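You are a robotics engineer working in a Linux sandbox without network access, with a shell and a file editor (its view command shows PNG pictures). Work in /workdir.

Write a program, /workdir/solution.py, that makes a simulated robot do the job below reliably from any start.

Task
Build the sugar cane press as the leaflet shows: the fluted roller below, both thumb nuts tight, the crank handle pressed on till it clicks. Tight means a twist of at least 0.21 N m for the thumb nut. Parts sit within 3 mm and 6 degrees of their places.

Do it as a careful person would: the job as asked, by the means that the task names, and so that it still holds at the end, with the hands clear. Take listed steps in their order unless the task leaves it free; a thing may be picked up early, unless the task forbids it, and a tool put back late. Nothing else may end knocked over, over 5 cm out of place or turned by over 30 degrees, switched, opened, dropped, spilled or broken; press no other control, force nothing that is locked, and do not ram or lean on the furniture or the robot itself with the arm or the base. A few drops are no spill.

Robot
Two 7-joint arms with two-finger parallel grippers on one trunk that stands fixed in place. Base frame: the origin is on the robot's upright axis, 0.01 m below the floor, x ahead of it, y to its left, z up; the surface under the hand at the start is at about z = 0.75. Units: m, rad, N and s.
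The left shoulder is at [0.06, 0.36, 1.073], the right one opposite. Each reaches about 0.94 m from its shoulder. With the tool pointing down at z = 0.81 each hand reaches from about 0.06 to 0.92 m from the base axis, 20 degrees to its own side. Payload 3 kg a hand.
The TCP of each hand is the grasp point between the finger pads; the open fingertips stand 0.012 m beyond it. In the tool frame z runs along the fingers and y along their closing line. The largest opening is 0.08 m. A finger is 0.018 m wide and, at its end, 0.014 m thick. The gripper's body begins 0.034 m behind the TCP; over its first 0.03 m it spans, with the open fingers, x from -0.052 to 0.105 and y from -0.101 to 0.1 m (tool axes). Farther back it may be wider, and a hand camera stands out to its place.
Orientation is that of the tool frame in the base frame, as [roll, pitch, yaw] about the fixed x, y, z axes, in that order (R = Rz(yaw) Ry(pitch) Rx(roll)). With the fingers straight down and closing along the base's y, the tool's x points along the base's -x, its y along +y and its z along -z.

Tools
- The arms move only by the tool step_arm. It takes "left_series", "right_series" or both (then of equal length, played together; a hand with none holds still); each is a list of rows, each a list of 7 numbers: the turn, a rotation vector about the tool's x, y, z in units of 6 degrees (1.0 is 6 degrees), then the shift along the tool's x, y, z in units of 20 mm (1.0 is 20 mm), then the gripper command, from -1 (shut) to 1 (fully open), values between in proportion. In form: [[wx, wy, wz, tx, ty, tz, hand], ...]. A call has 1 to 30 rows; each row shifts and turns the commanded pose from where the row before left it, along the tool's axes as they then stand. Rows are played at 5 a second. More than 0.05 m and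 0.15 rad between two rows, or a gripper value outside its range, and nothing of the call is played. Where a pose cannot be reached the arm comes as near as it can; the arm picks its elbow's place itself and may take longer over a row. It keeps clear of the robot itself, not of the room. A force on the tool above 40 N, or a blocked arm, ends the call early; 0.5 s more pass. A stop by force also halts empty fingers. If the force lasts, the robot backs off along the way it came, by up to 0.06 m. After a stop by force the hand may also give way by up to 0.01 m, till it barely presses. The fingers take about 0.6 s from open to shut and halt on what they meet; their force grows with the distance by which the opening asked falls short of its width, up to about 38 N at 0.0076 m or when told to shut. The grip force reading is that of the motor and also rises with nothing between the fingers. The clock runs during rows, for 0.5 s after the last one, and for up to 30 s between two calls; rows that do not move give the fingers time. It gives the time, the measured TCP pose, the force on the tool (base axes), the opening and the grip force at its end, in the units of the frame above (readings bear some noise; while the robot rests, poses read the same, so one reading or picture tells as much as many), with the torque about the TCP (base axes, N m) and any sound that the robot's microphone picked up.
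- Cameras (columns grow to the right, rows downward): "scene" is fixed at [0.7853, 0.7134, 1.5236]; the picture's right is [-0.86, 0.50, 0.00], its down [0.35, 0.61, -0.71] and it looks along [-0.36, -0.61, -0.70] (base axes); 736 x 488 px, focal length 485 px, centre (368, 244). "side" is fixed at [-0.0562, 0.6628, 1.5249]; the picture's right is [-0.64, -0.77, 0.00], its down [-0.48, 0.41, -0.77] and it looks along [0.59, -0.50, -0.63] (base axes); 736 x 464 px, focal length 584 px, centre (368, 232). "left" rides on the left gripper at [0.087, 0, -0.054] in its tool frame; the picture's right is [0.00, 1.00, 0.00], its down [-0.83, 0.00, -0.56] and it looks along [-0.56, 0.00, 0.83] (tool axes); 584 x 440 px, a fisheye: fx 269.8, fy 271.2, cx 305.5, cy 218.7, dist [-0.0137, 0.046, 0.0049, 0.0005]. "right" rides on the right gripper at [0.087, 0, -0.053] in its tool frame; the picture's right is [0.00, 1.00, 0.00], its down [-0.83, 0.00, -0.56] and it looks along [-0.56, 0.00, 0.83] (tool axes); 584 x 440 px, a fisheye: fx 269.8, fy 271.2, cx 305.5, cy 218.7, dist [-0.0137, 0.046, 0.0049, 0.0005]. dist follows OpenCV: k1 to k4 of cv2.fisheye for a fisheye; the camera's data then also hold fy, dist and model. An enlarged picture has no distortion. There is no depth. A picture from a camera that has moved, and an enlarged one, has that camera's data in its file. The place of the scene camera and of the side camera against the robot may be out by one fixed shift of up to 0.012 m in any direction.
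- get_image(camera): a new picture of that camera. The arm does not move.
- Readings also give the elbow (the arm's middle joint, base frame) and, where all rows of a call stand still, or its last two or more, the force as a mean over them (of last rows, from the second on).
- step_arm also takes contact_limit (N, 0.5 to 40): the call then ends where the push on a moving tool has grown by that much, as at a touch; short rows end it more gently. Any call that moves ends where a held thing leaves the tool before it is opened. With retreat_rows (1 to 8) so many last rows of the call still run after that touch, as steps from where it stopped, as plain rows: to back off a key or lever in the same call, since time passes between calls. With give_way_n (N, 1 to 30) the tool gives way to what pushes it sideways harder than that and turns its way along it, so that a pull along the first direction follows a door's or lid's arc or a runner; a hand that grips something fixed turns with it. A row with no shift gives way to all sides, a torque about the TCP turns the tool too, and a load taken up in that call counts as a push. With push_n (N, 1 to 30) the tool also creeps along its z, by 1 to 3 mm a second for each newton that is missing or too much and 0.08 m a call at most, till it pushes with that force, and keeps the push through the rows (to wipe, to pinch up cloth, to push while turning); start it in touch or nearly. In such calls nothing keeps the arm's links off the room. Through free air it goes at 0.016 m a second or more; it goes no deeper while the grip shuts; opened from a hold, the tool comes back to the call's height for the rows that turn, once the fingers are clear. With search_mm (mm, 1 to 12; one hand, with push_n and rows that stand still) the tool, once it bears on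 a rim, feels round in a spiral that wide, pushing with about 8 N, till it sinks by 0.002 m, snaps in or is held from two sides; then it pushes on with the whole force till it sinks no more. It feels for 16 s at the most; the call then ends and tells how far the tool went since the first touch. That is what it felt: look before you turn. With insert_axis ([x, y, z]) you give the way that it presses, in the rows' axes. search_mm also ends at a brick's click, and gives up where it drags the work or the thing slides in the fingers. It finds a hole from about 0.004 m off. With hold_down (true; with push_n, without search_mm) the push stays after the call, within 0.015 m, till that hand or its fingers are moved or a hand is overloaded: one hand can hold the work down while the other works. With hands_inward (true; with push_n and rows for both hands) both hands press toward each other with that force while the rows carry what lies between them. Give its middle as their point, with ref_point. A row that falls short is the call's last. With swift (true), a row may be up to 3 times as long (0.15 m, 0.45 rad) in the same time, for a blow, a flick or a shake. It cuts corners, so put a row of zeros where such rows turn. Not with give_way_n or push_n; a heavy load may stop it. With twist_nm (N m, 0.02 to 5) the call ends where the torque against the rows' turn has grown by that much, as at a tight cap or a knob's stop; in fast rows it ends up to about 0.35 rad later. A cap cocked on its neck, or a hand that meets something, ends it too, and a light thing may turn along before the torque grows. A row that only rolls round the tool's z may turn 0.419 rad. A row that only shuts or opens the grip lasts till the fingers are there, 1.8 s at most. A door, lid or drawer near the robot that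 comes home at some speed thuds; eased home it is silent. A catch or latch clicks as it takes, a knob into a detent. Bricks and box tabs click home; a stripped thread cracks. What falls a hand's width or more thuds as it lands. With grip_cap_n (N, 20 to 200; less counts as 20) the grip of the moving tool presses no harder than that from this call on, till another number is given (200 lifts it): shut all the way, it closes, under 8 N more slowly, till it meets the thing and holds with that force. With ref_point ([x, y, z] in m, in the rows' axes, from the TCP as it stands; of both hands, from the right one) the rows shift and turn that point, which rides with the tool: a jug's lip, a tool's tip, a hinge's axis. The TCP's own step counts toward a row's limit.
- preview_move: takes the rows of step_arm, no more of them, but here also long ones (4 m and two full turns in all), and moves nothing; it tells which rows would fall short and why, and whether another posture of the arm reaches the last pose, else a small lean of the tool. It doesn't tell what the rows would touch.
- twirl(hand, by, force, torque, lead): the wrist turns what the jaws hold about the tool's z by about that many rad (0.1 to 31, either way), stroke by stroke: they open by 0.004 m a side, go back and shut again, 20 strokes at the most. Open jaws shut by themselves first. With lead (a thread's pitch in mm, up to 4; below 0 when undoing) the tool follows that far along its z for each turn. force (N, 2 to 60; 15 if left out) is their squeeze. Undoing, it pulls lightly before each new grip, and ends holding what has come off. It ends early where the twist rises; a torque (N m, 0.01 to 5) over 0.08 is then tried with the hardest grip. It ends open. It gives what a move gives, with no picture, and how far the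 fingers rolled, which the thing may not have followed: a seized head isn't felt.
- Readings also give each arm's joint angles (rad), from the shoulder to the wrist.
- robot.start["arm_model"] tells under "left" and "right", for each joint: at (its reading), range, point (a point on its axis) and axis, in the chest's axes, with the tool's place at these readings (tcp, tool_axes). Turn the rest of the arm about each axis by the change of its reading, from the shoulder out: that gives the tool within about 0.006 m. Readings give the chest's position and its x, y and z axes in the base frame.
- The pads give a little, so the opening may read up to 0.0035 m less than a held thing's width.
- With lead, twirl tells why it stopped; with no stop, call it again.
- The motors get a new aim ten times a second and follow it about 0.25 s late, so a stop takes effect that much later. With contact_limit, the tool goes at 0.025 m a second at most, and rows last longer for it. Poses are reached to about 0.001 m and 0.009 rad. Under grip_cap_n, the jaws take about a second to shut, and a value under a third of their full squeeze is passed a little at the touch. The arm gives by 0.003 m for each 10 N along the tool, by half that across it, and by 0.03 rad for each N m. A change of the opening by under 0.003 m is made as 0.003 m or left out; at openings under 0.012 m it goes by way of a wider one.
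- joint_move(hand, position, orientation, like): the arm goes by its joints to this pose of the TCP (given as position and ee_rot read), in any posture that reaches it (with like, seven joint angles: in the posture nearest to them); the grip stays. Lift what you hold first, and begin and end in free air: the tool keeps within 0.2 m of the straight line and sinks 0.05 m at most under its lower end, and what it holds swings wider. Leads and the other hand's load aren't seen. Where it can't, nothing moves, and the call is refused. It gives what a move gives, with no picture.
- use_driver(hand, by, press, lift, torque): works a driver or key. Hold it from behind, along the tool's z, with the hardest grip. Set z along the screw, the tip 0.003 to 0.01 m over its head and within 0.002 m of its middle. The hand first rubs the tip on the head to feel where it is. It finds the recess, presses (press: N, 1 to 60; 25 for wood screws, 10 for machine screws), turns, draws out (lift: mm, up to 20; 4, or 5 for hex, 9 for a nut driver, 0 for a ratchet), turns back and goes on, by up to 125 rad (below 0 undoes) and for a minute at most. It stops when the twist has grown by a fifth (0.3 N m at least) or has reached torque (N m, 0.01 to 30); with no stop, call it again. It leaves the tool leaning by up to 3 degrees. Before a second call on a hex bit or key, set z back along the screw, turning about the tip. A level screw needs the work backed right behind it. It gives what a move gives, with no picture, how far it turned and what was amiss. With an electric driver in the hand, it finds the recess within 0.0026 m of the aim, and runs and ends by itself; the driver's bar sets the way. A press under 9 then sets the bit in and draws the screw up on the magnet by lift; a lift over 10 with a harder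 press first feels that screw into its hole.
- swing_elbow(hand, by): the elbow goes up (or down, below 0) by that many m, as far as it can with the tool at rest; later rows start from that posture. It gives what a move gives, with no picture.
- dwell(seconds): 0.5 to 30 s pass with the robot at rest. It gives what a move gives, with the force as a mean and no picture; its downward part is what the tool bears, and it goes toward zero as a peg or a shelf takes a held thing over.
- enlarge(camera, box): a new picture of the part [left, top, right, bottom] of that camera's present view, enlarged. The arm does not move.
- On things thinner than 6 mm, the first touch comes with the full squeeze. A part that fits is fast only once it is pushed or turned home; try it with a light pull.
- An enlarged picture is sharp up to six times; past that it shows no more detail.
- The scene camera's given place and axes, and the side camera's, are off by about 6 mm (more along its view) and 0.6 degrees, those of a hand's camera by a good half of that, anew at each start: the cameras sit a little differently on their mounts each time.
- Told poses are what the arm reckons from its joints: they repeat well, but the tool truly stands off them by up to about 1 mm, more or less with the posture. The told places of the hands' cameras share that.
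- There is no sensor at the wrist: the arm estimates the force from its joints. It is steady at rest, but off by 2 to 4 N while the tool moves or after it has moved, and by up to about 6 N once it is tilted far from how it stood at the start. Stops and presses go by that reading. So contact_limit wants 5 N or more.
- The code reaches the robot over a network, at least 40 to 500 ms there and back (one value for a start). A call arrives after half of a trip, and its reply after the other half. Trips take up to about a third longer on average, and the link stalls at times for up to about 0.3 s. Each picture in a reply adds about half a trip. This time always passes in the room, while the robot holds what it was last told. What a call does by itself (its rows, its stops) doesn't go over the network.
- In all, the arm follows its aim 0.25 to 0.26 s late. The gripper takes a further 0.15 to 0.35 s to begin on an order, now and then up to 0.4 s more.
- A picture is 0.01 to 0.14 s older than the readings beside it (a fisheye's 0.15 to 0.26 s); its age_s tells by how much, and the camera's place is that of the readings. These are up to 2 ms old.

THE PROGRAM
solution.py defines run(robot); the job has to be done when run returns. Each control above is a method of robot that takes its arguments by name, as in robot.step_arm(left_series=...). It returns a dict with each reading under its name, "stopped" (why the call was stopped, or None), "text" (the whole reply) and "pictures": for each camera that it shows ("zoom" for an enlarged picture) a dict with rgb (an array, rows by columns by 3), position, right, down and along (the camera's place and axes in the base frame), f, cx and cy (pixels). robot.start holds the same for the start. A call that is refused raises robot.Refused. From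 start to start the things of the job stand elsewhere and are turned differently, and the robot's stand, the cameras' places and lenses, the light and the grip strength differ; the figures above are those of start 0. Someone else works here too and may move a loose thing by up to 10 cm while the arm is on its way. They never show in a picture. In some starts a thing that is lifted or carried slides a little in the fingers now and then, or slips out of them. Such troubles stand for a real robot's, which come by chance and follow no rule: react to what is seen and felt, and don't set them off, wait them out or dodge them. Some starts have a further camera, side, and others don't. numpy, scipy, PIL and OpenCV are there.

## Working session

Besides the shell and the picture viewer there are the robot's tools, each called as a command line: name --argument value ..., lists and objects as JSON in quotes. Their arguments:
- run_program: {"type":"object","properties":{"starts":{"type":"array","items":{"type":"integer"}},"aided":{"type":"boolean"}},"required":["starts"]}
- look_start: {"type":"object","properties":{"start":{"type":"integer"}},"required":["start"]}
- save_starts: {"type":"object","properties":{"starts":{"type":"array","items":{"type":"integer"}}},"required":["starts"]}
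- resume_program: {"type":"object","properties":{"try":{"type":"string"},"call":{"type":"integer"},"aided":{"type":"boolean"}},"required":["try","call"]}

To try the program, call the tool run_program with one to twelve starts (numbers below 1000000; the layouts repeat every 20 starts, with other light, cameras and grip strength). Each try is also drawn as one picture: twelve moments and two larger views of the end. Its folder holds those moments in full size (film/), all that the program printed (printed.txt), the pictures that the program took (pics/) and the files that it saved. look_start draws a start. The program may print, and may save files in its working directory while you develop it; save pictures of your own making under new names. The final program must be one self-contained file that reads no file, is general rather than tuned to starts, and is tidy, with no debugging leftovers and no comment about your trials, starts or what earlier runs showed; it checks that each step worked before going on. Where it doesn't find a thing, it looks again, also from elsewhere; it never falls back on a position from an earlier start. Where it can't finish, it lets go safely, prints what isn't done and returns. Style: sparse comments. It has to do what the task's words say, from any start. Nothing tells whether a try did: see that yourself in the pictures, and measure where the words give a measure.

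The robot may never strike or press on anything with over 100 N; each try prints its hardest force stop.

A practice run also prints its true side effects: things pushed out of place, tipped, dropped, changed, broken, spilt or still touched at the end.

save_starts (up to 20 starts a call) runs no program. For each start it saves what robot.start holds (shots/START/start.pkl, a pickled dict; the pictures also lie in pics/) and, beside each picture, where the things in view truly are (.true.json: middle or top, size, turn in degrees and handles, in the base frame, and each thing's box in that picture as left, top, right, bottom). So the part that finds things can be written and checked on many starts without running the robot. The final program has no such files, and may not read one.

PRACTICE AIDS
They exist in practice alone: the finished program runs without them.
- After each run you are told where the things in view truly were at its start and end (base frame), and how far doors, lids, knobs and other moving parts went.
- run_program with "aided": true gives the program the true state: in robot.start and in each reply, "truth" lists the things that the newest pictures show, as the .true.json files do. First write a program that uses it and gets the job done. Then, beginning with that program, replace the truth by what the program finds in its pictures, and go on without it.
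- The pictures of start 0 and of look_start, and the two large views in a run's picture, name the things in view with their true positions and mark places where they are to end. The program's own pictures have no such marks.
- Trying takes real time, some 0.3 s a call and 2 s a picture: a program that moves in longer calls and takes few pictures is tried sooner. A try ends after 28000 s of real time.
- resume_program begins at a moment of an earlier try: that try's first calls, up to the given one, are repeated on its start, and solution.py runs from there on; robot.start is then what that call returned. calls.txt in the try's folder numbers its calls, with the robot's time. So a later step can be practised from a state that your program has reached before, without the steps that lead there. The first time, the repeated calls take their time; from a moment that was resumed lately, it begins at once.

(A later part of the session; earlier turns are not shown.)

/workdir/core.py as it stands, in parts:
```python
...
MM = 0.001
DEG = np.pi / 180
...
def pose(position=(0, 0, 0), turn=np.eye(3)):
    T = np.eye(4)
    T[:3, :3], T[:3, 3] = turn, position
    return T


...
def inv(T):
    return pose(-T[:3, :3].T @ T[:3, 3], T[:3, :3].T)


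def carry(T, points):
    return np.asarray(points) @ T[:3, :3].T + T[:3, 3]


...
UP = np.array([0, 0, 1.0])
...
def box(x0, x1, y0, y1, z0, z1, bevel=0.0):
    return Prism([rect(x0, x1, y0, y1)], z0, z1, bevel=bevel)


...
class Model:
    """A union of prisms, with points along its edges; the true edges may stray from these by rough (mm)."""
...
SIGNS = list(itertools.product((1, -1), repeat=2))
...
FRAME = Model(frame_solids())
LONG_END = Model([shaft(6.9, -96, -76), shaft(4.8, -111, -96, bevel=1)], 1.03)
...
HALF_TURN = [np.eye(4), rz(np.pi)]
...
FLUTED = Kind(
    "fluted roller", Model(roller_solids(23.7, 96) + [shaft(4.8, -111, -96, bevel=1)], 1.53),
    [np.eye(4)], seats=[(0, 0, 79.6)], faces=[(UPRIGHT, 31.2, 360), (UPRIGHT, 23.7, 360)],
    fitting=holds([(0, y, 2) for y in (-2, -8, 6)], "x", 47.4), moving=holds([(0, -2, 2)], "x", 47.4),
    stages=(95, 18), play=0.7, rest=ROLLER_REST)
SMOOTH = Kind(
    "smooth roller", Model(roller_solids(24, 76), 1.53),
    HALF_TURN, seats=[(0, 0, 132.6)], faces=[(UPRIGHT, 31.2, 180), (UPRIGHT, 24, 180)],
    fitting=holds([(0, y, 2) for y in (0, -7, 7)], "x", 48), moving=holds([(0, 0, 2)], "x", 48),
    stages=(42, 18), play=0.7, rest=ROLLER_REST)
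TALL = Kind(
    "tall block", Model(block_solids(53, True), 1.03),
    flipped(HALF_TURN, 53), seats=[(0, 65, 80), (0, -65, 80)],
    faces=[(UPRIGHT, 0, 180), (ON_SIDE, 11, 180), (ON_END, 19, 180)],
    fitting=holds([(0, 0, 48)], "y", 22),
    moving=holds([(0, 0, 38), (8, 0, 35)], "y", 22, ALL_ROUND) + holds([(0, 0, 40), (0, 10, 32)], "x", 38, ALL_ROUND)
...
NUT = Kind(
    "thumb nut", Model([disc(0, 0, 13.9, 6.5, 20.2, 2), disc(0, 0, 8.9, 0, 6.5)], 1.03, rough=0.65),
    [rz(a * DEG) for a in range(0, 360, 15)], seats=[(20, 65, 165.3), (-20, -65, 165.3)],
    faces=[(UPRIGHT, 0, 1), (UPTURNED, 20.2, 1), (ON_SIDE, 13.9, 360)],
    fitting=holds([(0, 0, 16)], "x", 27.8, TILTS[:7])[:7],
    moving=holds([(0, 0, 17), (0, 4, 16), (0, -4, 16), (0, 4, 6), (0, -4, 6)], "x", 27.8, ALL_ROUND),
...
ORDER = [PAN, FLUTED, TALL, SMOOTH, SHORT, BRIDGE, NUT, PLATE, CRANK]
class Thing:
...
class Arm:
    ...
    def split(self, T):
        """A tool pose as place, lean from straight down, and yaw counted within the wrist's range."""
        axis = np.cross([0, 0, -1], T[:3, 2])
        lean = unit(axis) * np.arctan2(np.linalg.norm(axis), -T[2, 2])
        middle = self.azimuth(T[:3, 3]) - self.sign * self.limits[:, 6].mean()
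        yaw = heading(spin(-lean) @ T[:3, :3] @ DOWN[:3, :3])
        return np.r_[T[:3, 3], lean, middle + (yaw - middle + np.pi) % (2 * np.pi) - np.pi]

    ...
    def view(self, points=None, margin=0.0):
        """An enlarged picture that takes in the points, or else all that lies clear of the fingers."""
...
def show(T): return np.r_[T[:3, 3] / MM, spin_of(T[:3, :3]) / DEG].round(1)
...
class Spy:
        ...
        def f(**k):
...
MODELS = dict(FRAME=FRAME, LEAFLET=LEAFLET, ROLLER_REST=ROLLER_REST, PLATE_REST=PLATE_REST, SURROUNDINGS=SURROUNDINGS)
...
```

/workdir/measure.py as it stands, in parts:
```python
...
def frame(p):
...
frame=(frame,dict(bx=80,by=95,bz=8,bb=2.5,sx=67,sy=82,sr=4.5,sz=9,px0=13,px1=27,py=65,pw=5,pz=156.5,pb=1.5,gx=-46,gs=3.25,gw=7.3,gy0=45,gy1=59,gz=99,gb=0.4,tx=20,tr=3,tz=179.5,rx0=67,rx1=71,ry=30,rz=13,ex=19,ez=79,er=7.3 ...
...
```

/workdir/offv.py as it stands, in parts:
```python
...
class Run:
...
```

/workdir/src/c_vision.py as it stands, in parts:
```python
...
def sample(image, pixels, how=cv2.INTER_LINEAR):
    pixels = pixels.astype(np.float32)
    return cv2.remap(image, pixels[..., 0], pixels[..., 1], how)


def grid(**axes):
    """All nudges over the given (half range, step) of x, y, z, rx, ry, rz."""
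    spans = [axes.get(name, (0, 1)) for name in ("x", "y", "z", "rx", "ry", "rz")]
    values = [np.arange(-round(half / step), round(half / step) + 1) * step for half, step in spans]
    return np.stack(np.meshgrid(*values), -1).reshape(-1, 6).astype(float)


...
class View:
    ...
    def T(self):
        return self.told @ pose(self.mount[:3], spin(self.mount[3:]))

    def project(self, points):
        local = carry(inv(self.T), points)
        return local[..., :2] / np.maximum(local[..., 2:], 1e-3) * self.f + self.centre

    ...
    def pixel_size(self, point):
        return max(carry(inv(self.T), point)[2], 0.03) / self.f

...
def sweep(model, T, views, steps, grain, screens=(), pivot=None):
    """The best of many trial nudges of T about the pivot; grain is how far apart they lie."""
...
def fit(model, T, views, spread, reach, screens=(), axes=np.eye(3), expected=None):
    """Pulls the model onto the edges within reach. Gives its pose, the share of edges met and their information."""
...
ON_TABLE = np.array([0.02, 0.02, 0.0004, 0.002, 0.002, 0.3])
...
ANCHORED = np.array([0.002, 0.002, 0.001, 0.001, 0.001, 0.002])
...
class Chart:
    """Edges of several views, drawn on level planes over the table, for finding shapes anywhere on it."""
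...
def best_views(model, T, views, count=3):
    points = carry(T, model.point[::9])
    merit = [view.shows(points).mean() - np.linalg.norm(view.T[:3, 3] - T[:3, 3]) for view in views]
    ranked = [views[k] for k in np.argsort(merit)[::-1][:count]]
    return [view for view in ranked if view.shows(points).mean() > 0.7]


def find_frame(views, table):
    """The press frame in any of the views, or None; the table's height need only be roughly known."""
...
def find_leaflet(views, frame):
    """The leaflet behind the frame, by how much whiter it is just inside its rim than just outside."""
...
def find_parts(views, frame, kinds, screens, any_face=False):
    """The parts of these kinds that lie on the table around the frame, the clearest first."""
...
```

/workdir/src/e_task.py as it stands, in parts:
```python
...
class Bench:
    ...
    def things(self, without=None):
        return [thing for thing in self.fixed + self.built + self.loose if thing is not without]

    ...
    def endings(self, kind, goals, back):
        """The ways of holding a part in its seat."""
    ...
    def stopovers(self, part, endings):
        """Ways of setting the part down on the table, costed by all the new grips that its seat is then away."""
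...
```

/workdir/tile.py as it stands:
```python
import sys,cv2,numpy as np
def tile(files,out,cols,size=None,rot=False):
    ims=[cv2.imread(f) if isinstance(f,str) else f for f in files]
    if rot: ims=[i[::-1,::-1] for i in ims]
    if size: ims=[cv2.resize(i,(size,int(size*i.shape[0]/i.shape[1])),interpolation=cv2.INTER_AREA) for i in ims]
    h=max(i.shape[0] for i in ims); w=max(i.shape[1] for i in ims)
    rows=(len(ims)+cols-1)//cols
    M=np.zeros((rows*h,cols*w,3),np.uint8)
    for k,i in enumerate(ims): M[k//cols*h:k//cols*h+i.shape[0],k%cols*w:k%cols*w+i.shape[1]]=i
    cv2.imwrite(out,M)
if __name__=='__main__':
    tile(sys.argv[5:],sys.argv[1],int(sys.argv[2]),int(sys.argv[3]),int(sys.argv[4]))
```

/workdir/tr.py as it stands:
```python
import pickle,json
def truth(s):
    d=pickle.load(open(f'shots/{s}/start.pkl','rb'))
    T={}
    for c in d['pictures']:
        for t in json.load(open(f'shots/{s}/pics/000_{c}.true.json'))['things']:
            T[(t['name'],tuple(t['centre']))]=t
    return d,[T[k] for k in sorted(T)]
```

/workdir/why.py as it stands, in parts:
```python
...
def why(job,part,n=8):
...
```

```bash
cd /workdir && free -m; cat /sys/fs/cgroup/memory.max /sys/fs/cgroup/memory.events 2>/dev/null; cat > dg.py <<'E'
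from offv import *
from why import why
names=lambda t:t.kind.name if t.kind else [k for k,m in MODELS.items() if m is t.model][0]
def load(name,step):
    R=Run(name,step); job=R.job
    job.make_way=lambda arm:None
    for a in job.arms: a.reaches=lambda g:True
    return R,job
def listing(job):
    for t in job.things(): print('  ',names(t),t.face,show(t.T),round(t.score,2))
E
cat > t8.py <<'E'
from dg import *
for name,step,kind in (('021_start107',1,FLUTED),('021_start115',4,SMOOTH)):
    R,job=load(name,step); listing(job)
    why(job,[p for p in job.loose if p.kind is kind][0],3)
    print(len(job.endings(kind,[job.frame.T@kind.seats[0]],UP*0.05)))
E
python3 t8.py
```

```text
               total        used        free      shared  buff/cache   available
Mem:            3984         357        3624          13         228        3627
Swap:              0           0           0
   FRAME None [ 522.9 -125.6  738.7   -0.    -0.  -176.4] 0.8
   LEAFLET None [ 385.6 -275.6  738.7   -0.    -0.  -165.6] 659.74
   SURROUNDINGS None [ 522.9 -125.6  738.7   -0.    -0.  -176.4] 0.0
   ROLLER_REST None [ 504.7 -394.2  770.2    0.1    0.    -0.5] 0.0
   PLATE_REST None [554.4 228.7 744.5   0.3  -0.1 166.8] 0.0
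   ROLLER_REST None [ 588.9 -395.   769.9    0.1    0.    -0.5] 0.0
   juice pan None [ 522.9 -125.6  746.7   -0.    -0.  -176.4] 1.0
   thumb nut 0 [ 405.3 -511.2  738.6   -0.    -0.    -8.4] 0.93
   top bridge 0 [569.9 121.9 739.1   0.   -0.   88.3] 0.92
   thumb nut 0 [ 651.5 -141.2  738.4   -0.    -0.     4.3] 0.87
   tall block 0 [ 376.5 -125.6  738.7   -0.    -0.   154.3] 0.81
   crank handle 0 [ 326.7 -401.6  750.     0.     0.1   20.4] 0.78
   short block 0 [ 380.1 -211.7  738.7    0.     0.   136.9] 0.74
   short block 0 [391.  -21.7 738.2   0.    0.   99.1] 0.74
   fluted roller 0 [ 504.7 -394.2  770.2    0.1    0.    -0.5] 0.73
   feed plate 0 [554.4 228.7 744.5   0.3  -0.1 166.8] 0.72
   tall block 0 [598.2  33.3 738.6   0.   -0.  105.9] 0.7
   smooth roller 0 [ 588.9 -395.   769.9    0.1    0.    -0.5] 0.69
  any -58.1 LEAFL [inf, inf] 0.0474 [-30.0, 0.0, 0.0, 89.0] [0.0, 6.0, 2.0]
  any -58.1 LEAFL [inf, inf] 0.0474 [-30.0, 0.0, 0.0, -91.0] [0.0, 6.0, 2.0]
  any -58.2 LEAFL [inf, inf] 0.0474 [-22.0, 0.0, 0.0, 89.0] [0.0, 6.0, 2.0]
  any -58.2 LEAFL [inf, inf] 0.0474 [-38.0, 0.0, 0.0, 89.0] [0.0, 6.0, 2.0]
  ok  -65.5 LEAFL [1.0, inf] 0.0474 [22.0, -0.0, 0.0, 89.0] [0.0, -8.0, 2.0]
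  ok  -65.5 LEAFL [1.0, inf] 0.0474 [30.0, -0.0, 0.0, 89.0] [0.0, -8.0, 2.0]
  ok  -65.5 LEAFL [1.0, inf] 0.0474 [22.0, -0.0, 0.0, -91.0] [0.0, -8.0, 2.0]
5
   FRAME None [ 460.9 -171.3  735.4    0.     0.    -3.1] 0.82
   LEAFLET None [ 767.1 -214.   735.4    0.     0.    -4.3] 2777.46
   SURROUNDINGS None [ 460.9 -171.3  735.4    0.     0.    -3.1] 0.0
   PLATE_REST None [420.7 224.9 741.3  -0.1   0.  150.7] 0.0
   ROLLER_REST None [ 478.6 -388.4  766.6   -0.    -0.     2.3] 0.0
   ROLLER_REST None [ 393.7 -392.1  766.1    0.    -0.     2.8] 0.0
   PLATE_REST None [420.7 224.9 741.3  -0.1   0.  150.7] 0.0
   ROLLER_REST None [ 478.7 -388.2  766.7    0.     0.     2.5] 0.0
   ROLLER_REST None [ 394.8 -392.   766.1    0.    -0.     2.4] 0.0
   PLATE_REST None [420.7 224.9 741.3  -0.1   0.  150.7] 0.0
   juice pan None [ 460.9 -171.3  743.4    0.     0.    -3.1] 1.0
   fluted roller None [ 460.9 -171.3  815.     0.     0.    -3.1] 1.0
   tall block None [ 464.4 -106.4  815.4    0.     0.    -3.1] 1.0
   tall block None [ 457.3 -236.2  815.4    0.     0.    -3.1] 1.0
   top bridge 0 [435.2  83.3 735.4  -0.    0.   89.6] 0.89
   thumb nut 0 [453.  -37.8 735.4  -0.   -0.   -1.2] 0.84
   thumb nut 0 [ 600.7 -297.9  735.2   -0.    -0.     5.2] 0.84
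   short block 0 [399.8  18.7 735.8  -0.   -0.  153.8] 0.75
   feed plate 0 [420.7 224.9 741.3  -0.1   0.  150.7] 0.74
   crank handle 0 [ 264.8 -336.4  746.7    0.     0.     0.5] 0.7
   smooth roller 1 [ 478.  -391.2  759.5   -0.     0.     2.6] 0.69
   short block 0 [ 299.9 -240.7  735.6   -0.    -0.   140.9] 0.68
  any 1.0 ROLLE [0.5, inf] 0.048 [-0.0, 0.0, 0.0, 93.0] [0.0, 0.0, 2.0]
  any 1.0 ROLLE [0.5, inf] 0.048 [-0.0, 0.0, 0.0, -87.0] [0.0, 0.0, 2.0]
  any 1.0 ROLLE [0.5, inf] 0.048 [-0.0, 0.0, 0.0, -87.0] [0.0, 0.0, 2.0]
  any 1.0 ROLLE [0.5, inf] 0.048 [-0.0, 0.0, 0.0, 93.0] [0.0, 0.0, 2.0]
  ok  1.0 ROLLE [0.5, inf] 0.048 [-0.0, 0.0, 0.0, 93.0] [0.0, 0.0, 2.0]
  ok  1.0 ROLLE [0.5, inf] 0.048 [-0.0, 0.0, 0.0, -87.0] [0.0, 0.0, 2.0]
  ok  1.0 ROLLE [0.5, inf] 0.048 [-0.0, 0.0, 0.0, -87.0] [0.0, 0.0, 2.0]
41
```

```bash
cd /workdir && cat >> dg.py <<'E'
def survey_views(R,close=False):
    log=[l.split() for l in open(R.d+'/log.txt')]; out=[]
    for w in log:
        if len(w)>2 and w[1]=='calibrated':
            cs=sorted(R.files)
            out+=[R.view(c,w[2],0.08) for c in ([c for c in cs if c<=int(w[0])][-4:] if close else [c for c in cs if c>int(w[0])][:4])]
    return out
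RUNS=[os.path.basename(os.path.dirname(f)) for f in sorted(glob.glob('runs/0*/state00.pkl')) if int(f[5:8])>=17]
E
cat > t8.py <<'E'
from dg import *
from tr import truth
ims=[]
for name in RUNS[11:]:
    R,job=load(name,0); V=survey_views(R); s=int(name.split('start')[1])%20
    P=[np.array(t['centre']) for t in truth(s)[1] if t['name'] in('fluted roller','smooth roller')]
    P=P or [p.middle for p in job.loose if p.kind in (FLUTED,SMOOTH)]
    c=np.mean(P,0); c[2]=job.table+0.03
    v=best_views(SMOOTH.model,pose(c),V)[0]; u=v.project(c).astype(int); r=int(0.11/v.pixel_size(c))
    im=cv2.getRectSubPix(np.ascontiguousarray(v.rgb[...,::-1]),(2*r,2*r),(float(u[0]),float(u[1]))); cv2.putText(im,name[9:],(5,20),0,0.7,(255,255,255),2); ims.append(im)
tile(ims,'/tmp/a.png',5,330)
E
python3 t8.py
```

```text
(no output)
```

View /tmp/a.png

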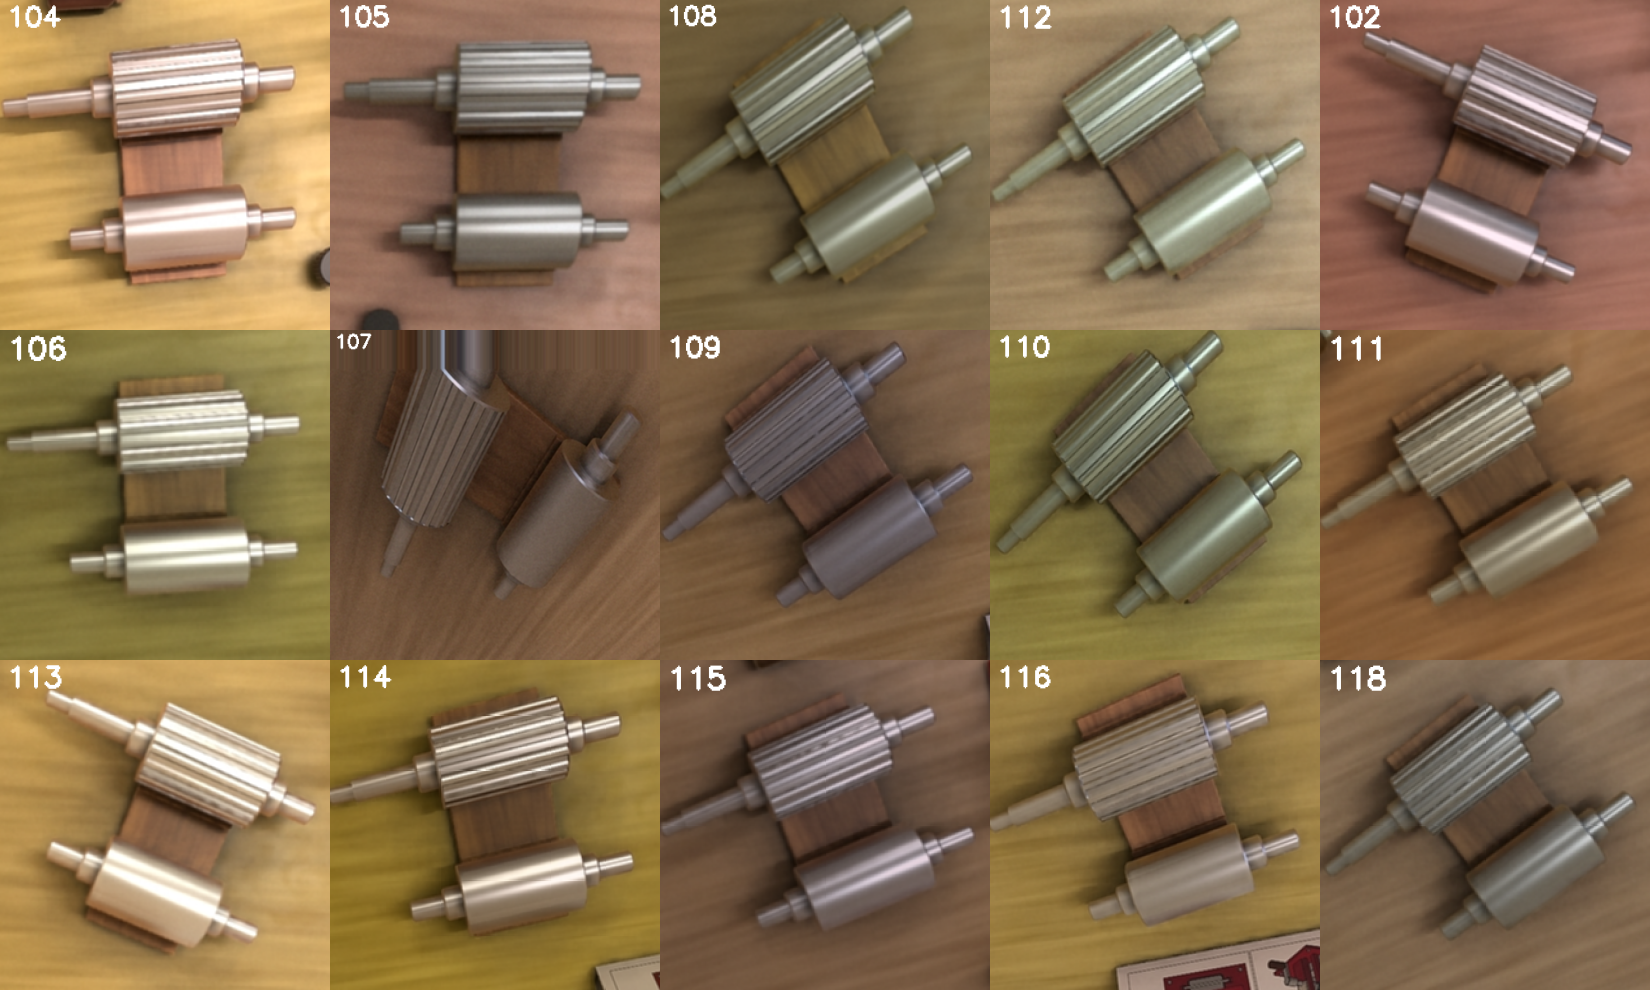

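```bash
cd /workdir && echo == 114; grep -vE "found|in hand|frame|settle|seated|twirl" runs/021_start114/log.txt | sed -n '/STEP 0/,/STEP 8/p' | cut -c1-190 | grep -E -B3 -A3 "SETBACK|STOP" | head -70; echo == 116; sed -n '/STEP 3/,$p' runs/021_start116/log.txt | cut -c1-190 | head -24; echo == 118; grep -E -B4 -A6 "STOP step" runs/021_start118/log.txt | cut -c1-190
```

```text
== 114
 220   lowered [ 0.1  0.2 10.2 -0.  -0.2 -0.1] [ 1.1  0.3 -1. ] wanted 10
 224 STEP 7 top bridge 478.9 700
 224   plan right face None cost 0.00 width 0.014 [537.  44. 775.  -0.  -0.  -0. 164.] [ 575. -202.  931.    0.   -0.    0.   83.]
 225 SETBACK the left hand didn't arrive (out of reach)
 225   plan right face None cost 0.00 width 0.014 [537.  44. 775.  -0.  -0.  -0. 164.] [ 575. -202.  931.    0.   -0.    0.   83.]
 226 SETBACK the left hand didn't arrive (out of reach)
 226   plan right face None cost 0.00 width 0.014 [537.  44. 775.  -0.  -0.  -0. 164.] [ 575. -202.  931.    0.   -0.    0.   83.]
 227 SETBACK the left hand didn't arrive (out of reach)
 227   plan right face None cost 0.00 width 0.014 [537.  44. 775.  -0.  -0.  -0. 164.] [ 575. -202.  931.    0.   -0.    0.   83.]
 228 SETBACK the left hand didn't arrive (out of reach)
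 228   plan right face None cost 0.00 width 0.014 [537.  44. 775.  -0.  -0.  -0. 164.] [ 575. -202.  931.    0.   -0.    0.   83.]
 229 SETBACK the left hand didn't arrive (out of reach)
 229   plan right face None cost 0.00 width 0.014 [537.  44. 775.  -0.  -0.  -0. 164.] [ 575. -202.  931.    0.   -0.    0.   83.]
 230   straighten left [ 0.43 -0.83 -0.59  2.26 -0.42  1.6  -0.02] [-0.09  0.48  1.34]
 231           -> [-0.49 -0.64  0.02  2.29  0.01  1.48 -0.47] [-0.05  0.3   1.38]
== 116
 127 STEP 3 tall block 259.7 453
 127   plan right face 0 cost 3.93 width 0.022 [ 867. -124.  790.   -1.  -16.   -0.  176.] [558.  11. 790.  -1.  16.   0.   2.]
 130   sighted 0.88 [-0.19 -0.8  -0.18  0.09 -0.03 -0.1 ]
 132   sighted 0.88 [ 0.17  0.    0.06  0.01 -0.01 -0.04]
 136   gripped [ 0.63  0.39  0.09  0.11 -0.05 -0.16] width 21.6 35.6
 137   carry 37 [68, 162, 183, 174, 141, 125, 85, 89, 71, 71, 70, 69, 74]
 138 STOP step_arm stopped in row 20 (right hand): the held thing left the tool; the commanded pose is now the measured one
 138 SETBACK the right hand didn't arrive (stopped in row 20 (right hand): the held thing left the tool; the commanded pose is now the measured one)
 145   found thumb nut 0 [ 515.2 -391.3  735.9   -0.    -0.    -0.7] 0.92 2
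 145   found top bridge 0 [852.2  38.8 736.5   0.   -0.   68.1] 0.92 1
 145   found thumb nut 0 [ 550.  -170.9  736.    -0.     0.    -4. ] 0.92 1
 145   found smooth roller 0 [ 866.  -422.5  767.3   -0.    -0.    15.1] 0.83 1
 145   found crank handle 0 [ 588.3 -373.6  747.3    0.     0.   -18.3] 0.81 1
 145   found short block 0 [ 581.3 -290.9  735.8   -0.    -0.    17.1] 0.78 2
 145   found short block 0 [575.7 129.9 736.2  -0.    0.   65.3] 0.77 1
 145   found feed plate 0 [683.1 123.5 742.1  -0.   -0.   14.6] 0.75 1
 145   found tall block 1 [682.1  30.7 747.1  65.8  74.5  74.5] 0.73 1
 145   found feed plate 1 [ 975.3 -180.8  738.5  -70.    68.8   70. ] 0.54 0
 145 SETBACK the tall block can't be taken to its seat
 145 SETBACK the tall block can't be taken to its seat
 145 SETBACK the tall block can't be taken to its seat
 145 SETBACK the tall block can't be taken to its seat
 145 SETBACK the tall block can't be taken to its seat
 145 SETBACK the tall block can't be taken to its seat
== 118
 138   sighted 0.8 [ 0.01  1.93 -0.05  0.05 -0.02  0.26]
 140   sighted 0.86 [-0.1  -0.17 -0.07  0.03  0.   -0.09]
 144   gripped [-1.02 -0.02  0.08  0.13 -0.04  0.06] width 21.5 33.7
 145   carry 27 [62, 78, 63, 149, 160, 163, 164, 242, 242]
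 146 STOP step_arm stopped in row 5 (right hand): the held thing left the tool; the commanded pose is now the measured one
 146 SETBACK the right hand didn't arrive (stopped in row 5 (right hand): the held thing left the tool; the commanded pose is now the measured one)
 153   found thumb nut 0 [ 666.7 -221.   751.4   -0.    -0.    -8.2] 0.95 2
 153   found top bridge 0 [518.8  38.6 751.2  -0.   -0.  130.9] 0.91 1
 153   found crank handle 0 [ 317.8 -457.8  762.8   -0.    -0.     0.3] 0.83 1
 153   found thumb nut 0 [ 298.8 -356.4  751.    -0.    -0.     5.5] 0.81 1
 153   found short block 0 [321.9 -29.3 751.    0.    0.   16.7] 0.74 2
--
 315   sighted 0.87 [-0.02  0.24 -0.1  -0.    0.   -2.09]
 317   sighted 0.9 [ 0.07  0.24 -0.12  0.   -0.    0.2 ]
 321   gripped [ 0.02 -0.62 -0.27  0.21 -0.15  0.05] width 27.4 33.6
 322   carry 27 [29, 30, 30, 41, 43, 45, 167, 194, 209]
 323 STOP step_arm stopped in row 5 (right hand): the held thing left the tool; the commanded pose is now the measured one
 323 SETBACK the right hand didn't arrive (stopped in row 5 (right hand): the held thing left the tool; the commanded pose is now the measured one)
 330   found thumb nut 2 [517.2 -86.4 764.9  45.3 -97.6 -97.6] 1.0 1
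 330   found thumb nut 1 [531.3 -59.8 771.2 179.7  10.3   0. ] 0.86 0
 330   found thumb nut 2 [ 378.3 -389.3  764.9   41.7  100.9  100.9] 0.79 0
 330   found crank handle 0 [ 317.8 -457.7  762.2    0.1    0.1    0.2] 0.78 1
 330   found feed plate 0 [508.1 176.1 757.6  -0.    0.   21.1] 0.55 1
```

```bash
cd /workdir && sed -n '/STEP 6/,/STEP 7/p' runs/021_start114/log.txt | grep -E "plan|carry"; sed -n '/STEP 10/,$p' runs/021_start114/log.txt | grep -v found| cut -c1-190; for s in 102 106 109 110 111; do grep -E "hung|pushed|drawn|hang" runs/021_start$s/log.txt | cut -c1-100; echo; done
```

```text
 198   plan left face None cost 0.52 width 0.022 [ 430. -204.  775.    6.    4.    0. -239.] [ 568. -266.  908.   -1.   -7.   -0.   -7.]
 209   carry 38 [40, 41, 54, 53, 48, 42, 42, 43, 154, 156, 205, 220, 220]
 349 STEP 10 feed plate 1072.1 1234
 349   plan left face None cost 0.72 width 0.005 [715.  93. 855.   0.   0.   0.  65.] [ 530. -196.  905.   -0.    0.    0.  -97.]
 350   straighten right [-0.04 -0.65 -0.34  2.26 -0.2   1.5  -0.31] [-0.07 -0.38  1.37]
 351           -> [-0.53 -0.6   0.01  2.26  0.01  1.48 -0.53] [-0.04 -0.3   1.38]
 354   sighted 0.84 [ 0.61 -0.6  -0.12 -0.04 -0.01  0.14]
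 356   sighted 0.92 [ 0.17 -0.46  0.04 -0.03 -0.02 -0.05]
 360   gripped [-0.19  0.09 -0.5   0.35  0.22 -0.12] width 4.8 42.7
 361   carry 36 [137, 137, 137, 113, 113, 113, 113, 113, 123, 149, 165, 299]
 365   in hand 0.95 [ 0.68  0.01 -0.64 -0.23 -0.02 -0.09]  0.95 [ 0.76  0.02 -1.33 -0.22 -0.2  -0.09]
 365   frame 0.82 [-0.22  0.04 -0.28  0.04 -0.03  0.05]
 369   in hand 0.95 [-0.09  0.37  0.07 -0.08 -0.01 -0.02]  0.93 [-2.44  0.23  1.02 -0.01 -0.71 -0.03]
 369   frame 0.82 [-0.08 -0.01 -0.28  0.05 -0.03  0.04]
 370   settled [-0.2  0.  48.7  0.1 -0.1 -0.1] [ 0.6 -1.5 -0.9]
 371   lowered [-0.5  0.2 24.7  0.1 -0.  -0.1] [ 1.2 -0.8 -2.3] wanted 25
 375   seated 0.95 [-0.1  0.5  0.  -0.  -0.  -0.2] high 0.91 [-0.   0.1  2.  -0.3 -0.  -0.2]
 375 STEP 11 crank handle 1128.6 1291
 375   plan right face None cost 0.75 width 0.024 [ 417. -565.  764.   13.    4.    0.  108.] [ 608. -351.  832.   14.   -2.    0.   83.]
 376 ELBOW left [-0.0581, 0.5961, 1.2651]
 376   straighten left [-2.25  1.12  2.38  2.22 -0.69  1.83  0.29] [-0.06  0.6   1.27]
 377           -> [-0.43 -0.62 -0.02  2.28 -0.01  1.49 -0.45] [-0.05  0.31  1.38]
 380   sighted 0.77 [-1.09  1.73  0.28 -0.    0.05 -0.36]
 382   sighted 0.8 [-0.25 -0.04 -0.15 -0.01  0.1   0.12]
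 386   gripped [-0.49 -0.72  0.78  0.04 -0.07 -0.04] width 22.7 43.3
 387   carry 23 [29, 30, 30, 29, 29, 43, 43, 113]
 388 STOP step_arm stopped in row 18 (right hand): the held thing left the tool; the commanded pose is now the measured one
 388 SETBACK the right hand didn't arrive (stopped in row 18 (right hand): the held thing left the tool; the commanded pose is now the measured one)
 395   plan right face None cost 1.27 width 0.024 [ 518. -444.  764.   -0.    0.    0.   88.] [ 608. -351.  832.    0.   -0.    0.   83.]
 398   sighted 0.76 [-0.29  1.    0.05  0.01  0.05 -0.09]
 400   sighted 0.83 [-0.2   0.41 -0.03  0.06  0.11 -0.01]
 404   gripped [ 0.43  0.38  0.11 -0.08 -0.58  0.01] width 22.5 42.9
 405   carry 12 [39, 42, 42, 112]
 408   in hand 0.78 [ 0.15  0.2  -0.57  0.2   0.22 -0.33]  0.78 [ 0.22  0.11 -0.5   0.11  0.55 -0.24]
 408   frame 0.85 [-0.52  0.48 -0.22 -0.    0.02  0.09]
 412   in hand 0.74 [0.5  0.15 0.47 0.12 0.03 0.01]  0.77 [ 0.57  0.07  0.59 -0.05  0.44  0.1 ]
 412   frame 0.87 [-0.61  0.36 -0.27 -0.   -0.    0.08]
 413   settled [ -0.3 -19.9   0.1  -0.1  -0.1  -0.3] [-0.3 -2.1  1.4]
 414   lowered [-0.4  0.3 -0.3 -0.2 -0.1  0.2] [-0.8 -8.3  0.2] wanted 0
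 415   pushed 12 [-0.7  0.4 -0.1 -0.2 -0.1  0.2] [ -0.65 -11.65   0.36]
 416 SOUND heard snap
 416   pushed 19 [ 0.2  2.2 -0.4 -0.2 -0.1 -0.1] [ -0.93 -18.12   0.19]
 417   drawn back [-0.1  2.1 -0.4 -0.2 -0.2 -0.3] [-0.36 -5.45 -0.35]
 418   drawn back [-0.1  1.  -0.2 -0.1 -0.2 -0.3] [-0.43 -0.83 -0.7 ]
 419   drawn back [-0.5  0.2 -0.2  0.1 -0.1 -0.3] [-0.39  0.91 -0.35]
 425   hang 0.0596 [-1.21 -2.45  0.94] [-0.05  0.82 -0.05 -0.3  -0.07  0.08]
 426   hang 0.0416 [-0.52 -2.31  0.93] [-0.05  0.72 -0.15 -0.31 -0.12  0.51]
 427   hang 0.0246 [-0.31 -2.29  0.89] [-0.05  0.72 -0.05 -0.31 -0.12  0.51]
 428   hang 0.0397 [-0.34 -2.25  0.92] [-0.05  0.72 -0.05 -0.31 -0.12  0.51]
 430   hung 0.93 [ 1.61  0.28  0.27 -0.1  -0.65  0.03]
 431 DONE 1266.0 1385
 465   pushed 12 [-0.8  0.2  0.6  0.1 -0.2  0.5] [  2.34 -11.54  -1.01]
 466   pushed 19 [-0.3  1.6  0.3 -0.3 -0.2  0.6] [  3.76 -17.56  -1.29]
 467   drawn back [-0.3  1.5  0.6  0.3  0.  -0.2] [-3.03 -0.83  0.22]
 468   drawn back [-0.3  0.1  0.3  0.2  0.  -0.1] [-2.39  1.22  0.76]
 475   hang 0.0598 [-0.6   0.64  0.61] [ 0.15  0.06  0.82 -0.38  0.28  0.15]
 476   hang 0.0416 [-0.61  0.63  0.59] [ 0.15  0.06  0.82 -0.38  0.28  0.15]
 477   hang 0.0248 [-0.51  0.79  0.53] [ 0.15  0.06  0.72 -0.38  0.28  0.15]
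 478   hang 0.0399 [-0.54  0.87  0.58] [ 0.15  0.06  0.82 -0.38  0.28  0.15]
 480   hung 0.8 [-0.22 -0.03 -1.49  0.28 -2.38  0.  ]

 513   pushed 12 [ 0.3  0.9 -0.7 -0.4  0.5  0. ] [  0.3  -11.1    0.89]
 514   pushed 19 [ 1.2  3.5 -0.3 -0.3  0.5 -0.1] [  1.6  -17.79  -0.27]
 515   drawn back [ 0.3  2.4 -0.2  0.1  0.1 -0.5] [ 1.78 -1.02 -0.19]
 516   drawn back [-0.   0.6 -0.   0.1  0.1 -0.3] [ 1.69  1.09 -0.02]
 517   drawn back [-0.1  0.4 -0.   0.1  0.1 -0.3] [ 1.63  2.36 -0.05]
 523   hang 0.0597 [1.87 0.35 0.67] [ 0.44  1.06  0.06  0.14  0.22 -0.06]
 524   hang 0.0416 [1.88 0.27 0.49] [ 0.54  0.96  0.06  0.14  0.22 -0.06]
 525   hang 0.0246 [1.82 0.39 0.48] [ 0.44  0.96  0.06  0.14  0.22 -0.06]
 526   hang 0.0397 [1.82 0.42 0.51] [ 0.44  0.96  0.06  0.14  0.22 -0.06]
 528   hung 0.93 [-0.17  0.12  0.38 -0.01  0.9  -0.11]

 405   pushed 12 [ 0.1  1.9 -0.4 -0.3 -0.2  0.5] [  3.34 -10.85  -1.33]
 406   pushed 19 [ 0.8  2.9 -0.2 -0.4 -0.1 -0.1] [  4.69 -17.99  -2.72]
 407   drawn back [ 0.7  2.7 -0.1 -0.2 -0.  -0.5] [ 3.42 -6.53 -1.93]
 408   drawn back [ 0.7  2.5 -0.1 -0.1  0.1 -0.5] [ 2.55 -0.72 -1.26]
 409   drawn back [ 0.3  0.2  0.2  0.   0.2 -0.3] [ 1.29  3.69 -0.63]
 416   hang 0.0598 [2.01 3.57 1.31] [-0.76 -0.33 -0.43 -0.1   0.05  0.02]
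 417   hang 0.0418 [1.88 3.19 1.18] [-0.66 -0.33 -0.43 -0.1   0.05  0.02]
 418   hang 0.0248 [1.95 3.15 1.1 ] [-0.66 -0.33 -0.43 -0.1   0.05  0.02]
 419   hang 0.04 [1.86 3.2  1.19] [-0.66 -0.43 -0.43 -0.1   0.05  0.02]
 421   hung 0.82 [ 1.56  0.61 -0.25  0.02  0.   -0.01]

 398   pushed 12 [ 0.1  1.3 -0.3 -0.   0.1  0.3] [  2.15 -11.02  -0.99]
 399   pushed 19 [ 0.6  2.5 -0.2 -0.2  0.1  0.3] [  2.35 -18.03  -1.48]
 400   drawn back [ 0.4  2.2 -0.3 -0.2  0.1  0. ] [-0.42 -6.16 -1.  ]
 401   drawn back [ 0.4  2.1 -0.2 -0.1  0.1 -0.1] [ 0.36 -0.84 -0.8 ]
 402   drawn back [ 0.1  0.7 -0.3 -0.2  0.1 -0.1] [ 0.65  2.43 -0.42]
 403   drawn back [ 0.   0.6 -0.2 -0.2  0.2 -0. ] [-0.13  2.33 -0.27]
 410   hang 0.0598 [-0.6   0.93 -0.62] [ 0.78 -0.26 -0.42  0.22 -0.01 -0.28]
 411   hang 0.0418 [-0.5   0.96 -0.48] [ 0.78 -0.26 -0.42  0.22 -0.01 -0.28]
 412   hang 0.0248 [-0.59  0.83 -0.37] [ 0.78 -0.26 -0.42  0.22 -0.01 -0.28]
 413   hang 0.0398 [-0.53  0.8  -0.28] [ 0.78 -0.26 -0.42  0.22 -0.01 -0.28]
 415   hung 0.81 [-1.69  1.4  -1.34  0.04 -0.24 -0.02]

 410   pushed 12 [ 0.5  0.6 -0.1  0.1  0.2  0.5] [  1.97 -11.25  -1.37]
 411   pushed 19 [ 0.8  1.6 -0.4 -0.1  0.1  0.3] [  2.45 -18.1   -1.77]
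 412   drawn back [ 0.7  1.5 -0.6  0.   0.2 -0.1] [ 1.29 -5.27 -0.6 ]
 413   drawn back [ 0.4  0.6 -0.6  0.1  0.3 -0.1] [0.73 0.34 0.56]
 420   hang 0.0598 [-0.34 -0.9   0.69] [-0.6   0.09  1.02 -0.15 -0.3   0.12]
 421   hang 0.0416 [-0.34 -0.85  0.96] [-0.6   0.09  1.02 -0.15 -0.3   0.12]
 422   hang 0.0248 [-0.28 -0.77  1.09] [-0.6   0.09  1.02 -0.15 -0.3   0.12]
 423   hang 0.0395 [-0.28 -0.74  1.12] [-0.6   0.09  1.02 -0.15 -0.3   0.12]
 425   hung 0.93 [ 0.28  0.73  0.32 -0.05 -0.11 -0.  ]
```

```bash
cd /workdir && grep -E "STOP|twirl" runs/021_start114/log.txt | cut -c1-200; grep -v -E "step_arm$|enlarge$|preview_move$" runs/021_start114/calls.txt | head -30; cat runs/021_start114/printed.txt | tail -3
```

```text
 297   twirl 0.25 13.998 6 [-0.34  0.15 18.41] [ 0.29 -0.73  0.68]
 298   twirl 0.25 13.998 6 [-0.44  0.05 16.31] [-0.2  -1.03  1.62]
 299 STOP twirl the force on the tool passed its limit at 40 N (the readings are from after the stop); the commanded pose is now the measured one
 299   twirl 0.25 4.712 3 [-0.04 -0.25 15.81] [-1.  -0.9  2. ]
 300 STOP twirl the twist at the wrist rose to the torque asked for
 300   twirl 0.25 4.538 4 [-0.34 -0.05 14.81] [-1.23 -2.05  0.97]
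 302 STOP twirl the twist at the wrist rose to the torque asked for
 302   twirl 0.36 0.017 2 [-0.24 -0.05 14.41] [ 0.45 -2.38  1.31]
 342   twirl 0.25 13.998 6 [ 0.59 -0.31 18.95] [ 0.79 -2.13  2.07]
 343   twirl 0.25 13.998 6 [ 0.99 -0.01 16.35] [ 0.64 -0.46  1.51]
 344 STOP twirl the twist at the wrist rose to the torque asked for
 344   twirl 0.25 9.704 6 [-0.21 -0.81 14.25] [-0.42 -1.88  1.93]
 346 STOP twirl the twist at the wrist rose to the torque asked for
 346   twirl 0.36 0.175 2 [ 1.09 -0.11 13.95] [ 0.48 -1.36  2.44]
 388 STOP step_arm stopped in row 18 (right hand): the held thing left the tool; the commanded pose is now the measured one
30 44.1 s joint_move
128 254.8 s joint_move
231 499.5 s joint_move
297 686.1 s twirl
298 740.4 s twirl
299 765.8 s twirl
300 793.3 s twirl
302 809.8 s twirl
342 947.4 s twirl
343 1001.3 s twirl
344 1052.3 s twirl
346 1068.8 s twirl
351 1081.3 s joint_move
377 1146.8 s joint_move
Trying again: the left hand didn't arrive (out of reach).
Trying again: the left hand didn't arrive (out of reach).
Trying again: the right hand didn't arrive (stopped in row 18 (right hand): the held thing left the tool; the commanded pose is now the measured one).
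```

```bash
cd /workdir && cat > t8.py <<'E'
from dg import *
POSTS = Model([box(-46 + 3.25 * a, -46 + 7.3 * a, 45.1 * b, 58.95 * b, 8, 99.8) for a,b in SIGNS])
def stripes(T, view):
    eye = carry(inv(T), view.T[:3, 3])
    angle, y = np.meshgrid(np.arctan2(eye[0], eye[2]) + np.linspace(-0.8, 0.8, 41), np.linspace(-0.03, 0.03, 25))
    shade = np.median(sample(view.lab, view.project(carry(T, np.dstack([0.0237 * np.sin(angle), y, 0.0237 * np.cos(angle)]))))[..., 0], 0)
    return np.median(np.abs(shade[4:] + shade[:-4] - 2 * shade[2:-2]))
for name in RUNS:
    R,job=load(name,0); V=survey_views(R); C=survey_views(R,True)
    out=[]
    for p in sorted((p for p in job.loose if p.kind in (FLUTED,SMOOTH)),key=lambda p:p.T[0,3]):
        near=best_views(SMOOTH.model,p.T,V)
        out.append((p.kind.name[:2],np.round([stripes(p.T,v) for v in near],1),np.round([fit(LONG_END,p.T@S,near,ON_TABLE/20,0.002,[job.frame,Thing(SMOOTH.model,p.T)])[1] for S in HALF_TURN],2)))
    F=job.arms[0].frame
    print(name[9:],*[x for o in out for x in o],'posts',np.round([fit(POSTS,F@S,C[:4],ANCHORED/4,0.002,[Thing(FRAME,F@S)])[1] for S in HALF_TURN],2),np.round([fit(FRAME,F@S,C[:4],ANCHORED/4,0.002)[1] for S in HALF_TURN],2),flush=True)
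E
python3 t8.py
```

```text
1 fl [20.4 21.8  3.4] [0.65 0.02] sm [3.4 4.  0.3] [0.03 0.08] posts [0.71 0.01] [0.88 0.75]
2 fl [14.  10.5 12.6] [0.66 0.03] sm [3.9 1.6 4.6] [0.04 0.02] posts [0.69 0.06] [0.87 0.75]
3 fl [18.4 10.4  8.8] [0.59 0.04] sm [6.2 4.5 0.6] [0.08 0.11] posts [0.76 0.04] [0.88 0.75]
10 fl [9.9 4.8] [0.71 0.06] sm [1.  0.5] [0.06 0.1 ] posts [0.68 0.02] [0.88 0.74]
11 fl [13.  14.8] [0.74 0.02] sm [3.2 3.  0.3] [0.03 0.04] posts [0.74 0.08] [0.88 0.74]
4 fl [18.7 11.6  7.1] [0.56 0.04] sm [4.6 4.9 0.3] [0.04 0.06] posts [0.75 0.02] [0.87 0.74]
5 fl [16.5 23.1  3.5] [0.55 0.07] sm [4.6 0.4 6.9] [0.06 0.06] posts [0.82 0.05] [0.87 0.74]
6 fl [20.3 20.1  3.5] [0.55 0.06] sm [5.5 5.9 0.5] [0.06 0.05] posts [0.7  0.08] [0.87 0.74]
7 fl [17.3 19.4] [0.59 0.04] sm [2.9 4.3] [0.02 0.03] posts [0.69 0.01] [0.88 0.74]
8 fl [10.9  3.2] [0.67 0.01] sm [1.5 0.9 0.4] [0.02 0.02] posts [0.66 0.02] [0.81 0.68]
9 fl [4.7 4.8] [0.62 0.01] sm [1.  0.5 0.6] [0.09 0.04] posts [0.72 0.02] [0.86 0.72]
104 fl [10.3 19.   9.6] [0.66 0.07] sm [4.8 5.3 0.3] [0.08 0.07] posts [0.74 0.03] [0.9  0.77]
105 fl [13.7 21.2  1.9] [0.43 0.05] sm [5.8 0.4 5.2] [0.08 0.09] posts [0.63 0.01] [0.8  0.67]
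108 fl [14.4  4.7] [0.45 0.  ] sm [1.8 1.  0.4] [0.03 0.02] posts [0.75 0.05] [0.84 0.71]
112 fl [11.2  4.8] [0.62 0.02] sm [2.4 0.4 0.6] [0.01 0.05] posts [0.68 0.03] [0.87 0.74]
102 sm [16.5  5.5 12.9] [0.03 0.42] posts [0.74 0.04] [0.87 0.74]
106 fl [13.8 20.1  3. ] [0.58 0.03] sm [5.4 4.6 0.3] [0.06 0.02] posts [0.68 0.03] [0.85 0.74]
107 fl [7.4 5.7 3.6] [0.67 0.06] sm [0.4 0.5 0.2] [0.06 0.1 ] posts [0.03 0.63] [0.71 0.84]
109 fl [5.9 5.6] [0.68 0.02] sm [1.  0.5 0.7] [0.1  0.06] posts [0.75 0.03] [0.87 0.73]
110 fl [10.9  6.1] [0.68 0.06] sm [1.1 0.5 0.3] [0.07 0.02] posts [0.73 0.06] [0.87 0.74]
111 fl [12.5 18.9] [0.59 0.02] sm [3.5 3.4 0.4] [0.02 0.02] posts [0.73 0.03] [0.88 0.74]
113 sm [14.3  9.7  9.1] [0.06 0.39] posts [0.68 0.05] [0.87 0.74]
114 fl [23.  11.6  6.7] [0.55 0.04] sm [6.5 5.5 0.7] [0.08 0.07] posts [0.67 0.01] [0.88 0.73]
115 fl [17.2 21.3  3.8] [0.53 0.04] sm [4.3 3.3 0.3] [0.06 0.05] posts [0.67 0.01] [0.86 0.74]
116 fl [8.  6.3] [0.69 0.02] sm [1.] [0.06 0.04] posts [0.74 0.08] [0.85 0.72]
118 fl [ 8.8 20.3] [0.55 0.03] sm [4.1 2.2 0.3] [0.05 0.02] posts [0.76 0.01] [0.88 0.73]
```

```bash
cd /workdir && cat > t9.py <<'E'
import resource,tracemalloc
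rss=lambda:resource.getrusage(resource.RUSAGE_SELF).ru_maxrss//1024
from dg import *
print('import',rss())
R,job=load('021_start110',0); V=survey_views(R); C=survey_views(R,True); print('views',rss(),V[0].lab.shape)
tracemalloc.start()
def m(tag,f):
    tracemalloc.reset_peak(); t=time.time(); r=f(); print(tag,'%.1fs'%(time.time()-t),[x>>20 for x in tracemalloc.get_traced_memory()],rss()); return r
m('frame',lambda:find_frame(V[:1],0.75))
m('leaflet',lambda:find_leaflet(V+C,job.frame.T))
m('chart',lambda:Chart(V,job.table).size)
m('parts',lambda:find_parts(V,job.frame.T,ORDER,[job.frame]))
p=[p for p in job.loose if p.kind is TALL][0]
e=m('end',lambda:job.endings(TALL,[job.frame.T@TALL.seats[0]],UP*0.1))
m('stop',lambda:job.stopovers(p,e))
p=[p for p in job.loose if p.kind is NUT][0]
e=m('end',lambda:job.endings(NUT,[job.frame.T@NUT.seats[0]],UP*0.1))
m('stop',lambda:job.stopovers(p,e))
m('sweep',lambda:sweep(TALL.model,p.T,V[:2],grid(x=(0.008, MM), z=(0.008, MM), ry=(14 * DEG, 2 * DEG)),0.0015))
E
python3 t9.py
```

```text
import 107
views 202 (584, 584, 3)
frame 1.3s [3, 98] 305
leaflet 0.7s [3, 41] 305
chart 0.7s [3, 120] 333
parts 12.8s [22, 175] 374
end 2.8s [22, 25] 375
stop 13.7s [22, 47] 375
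end 0.4s [22, 25] 375
stop 8.5s [22, 93] 375
sweep 0.1s [22, 96] 375
```

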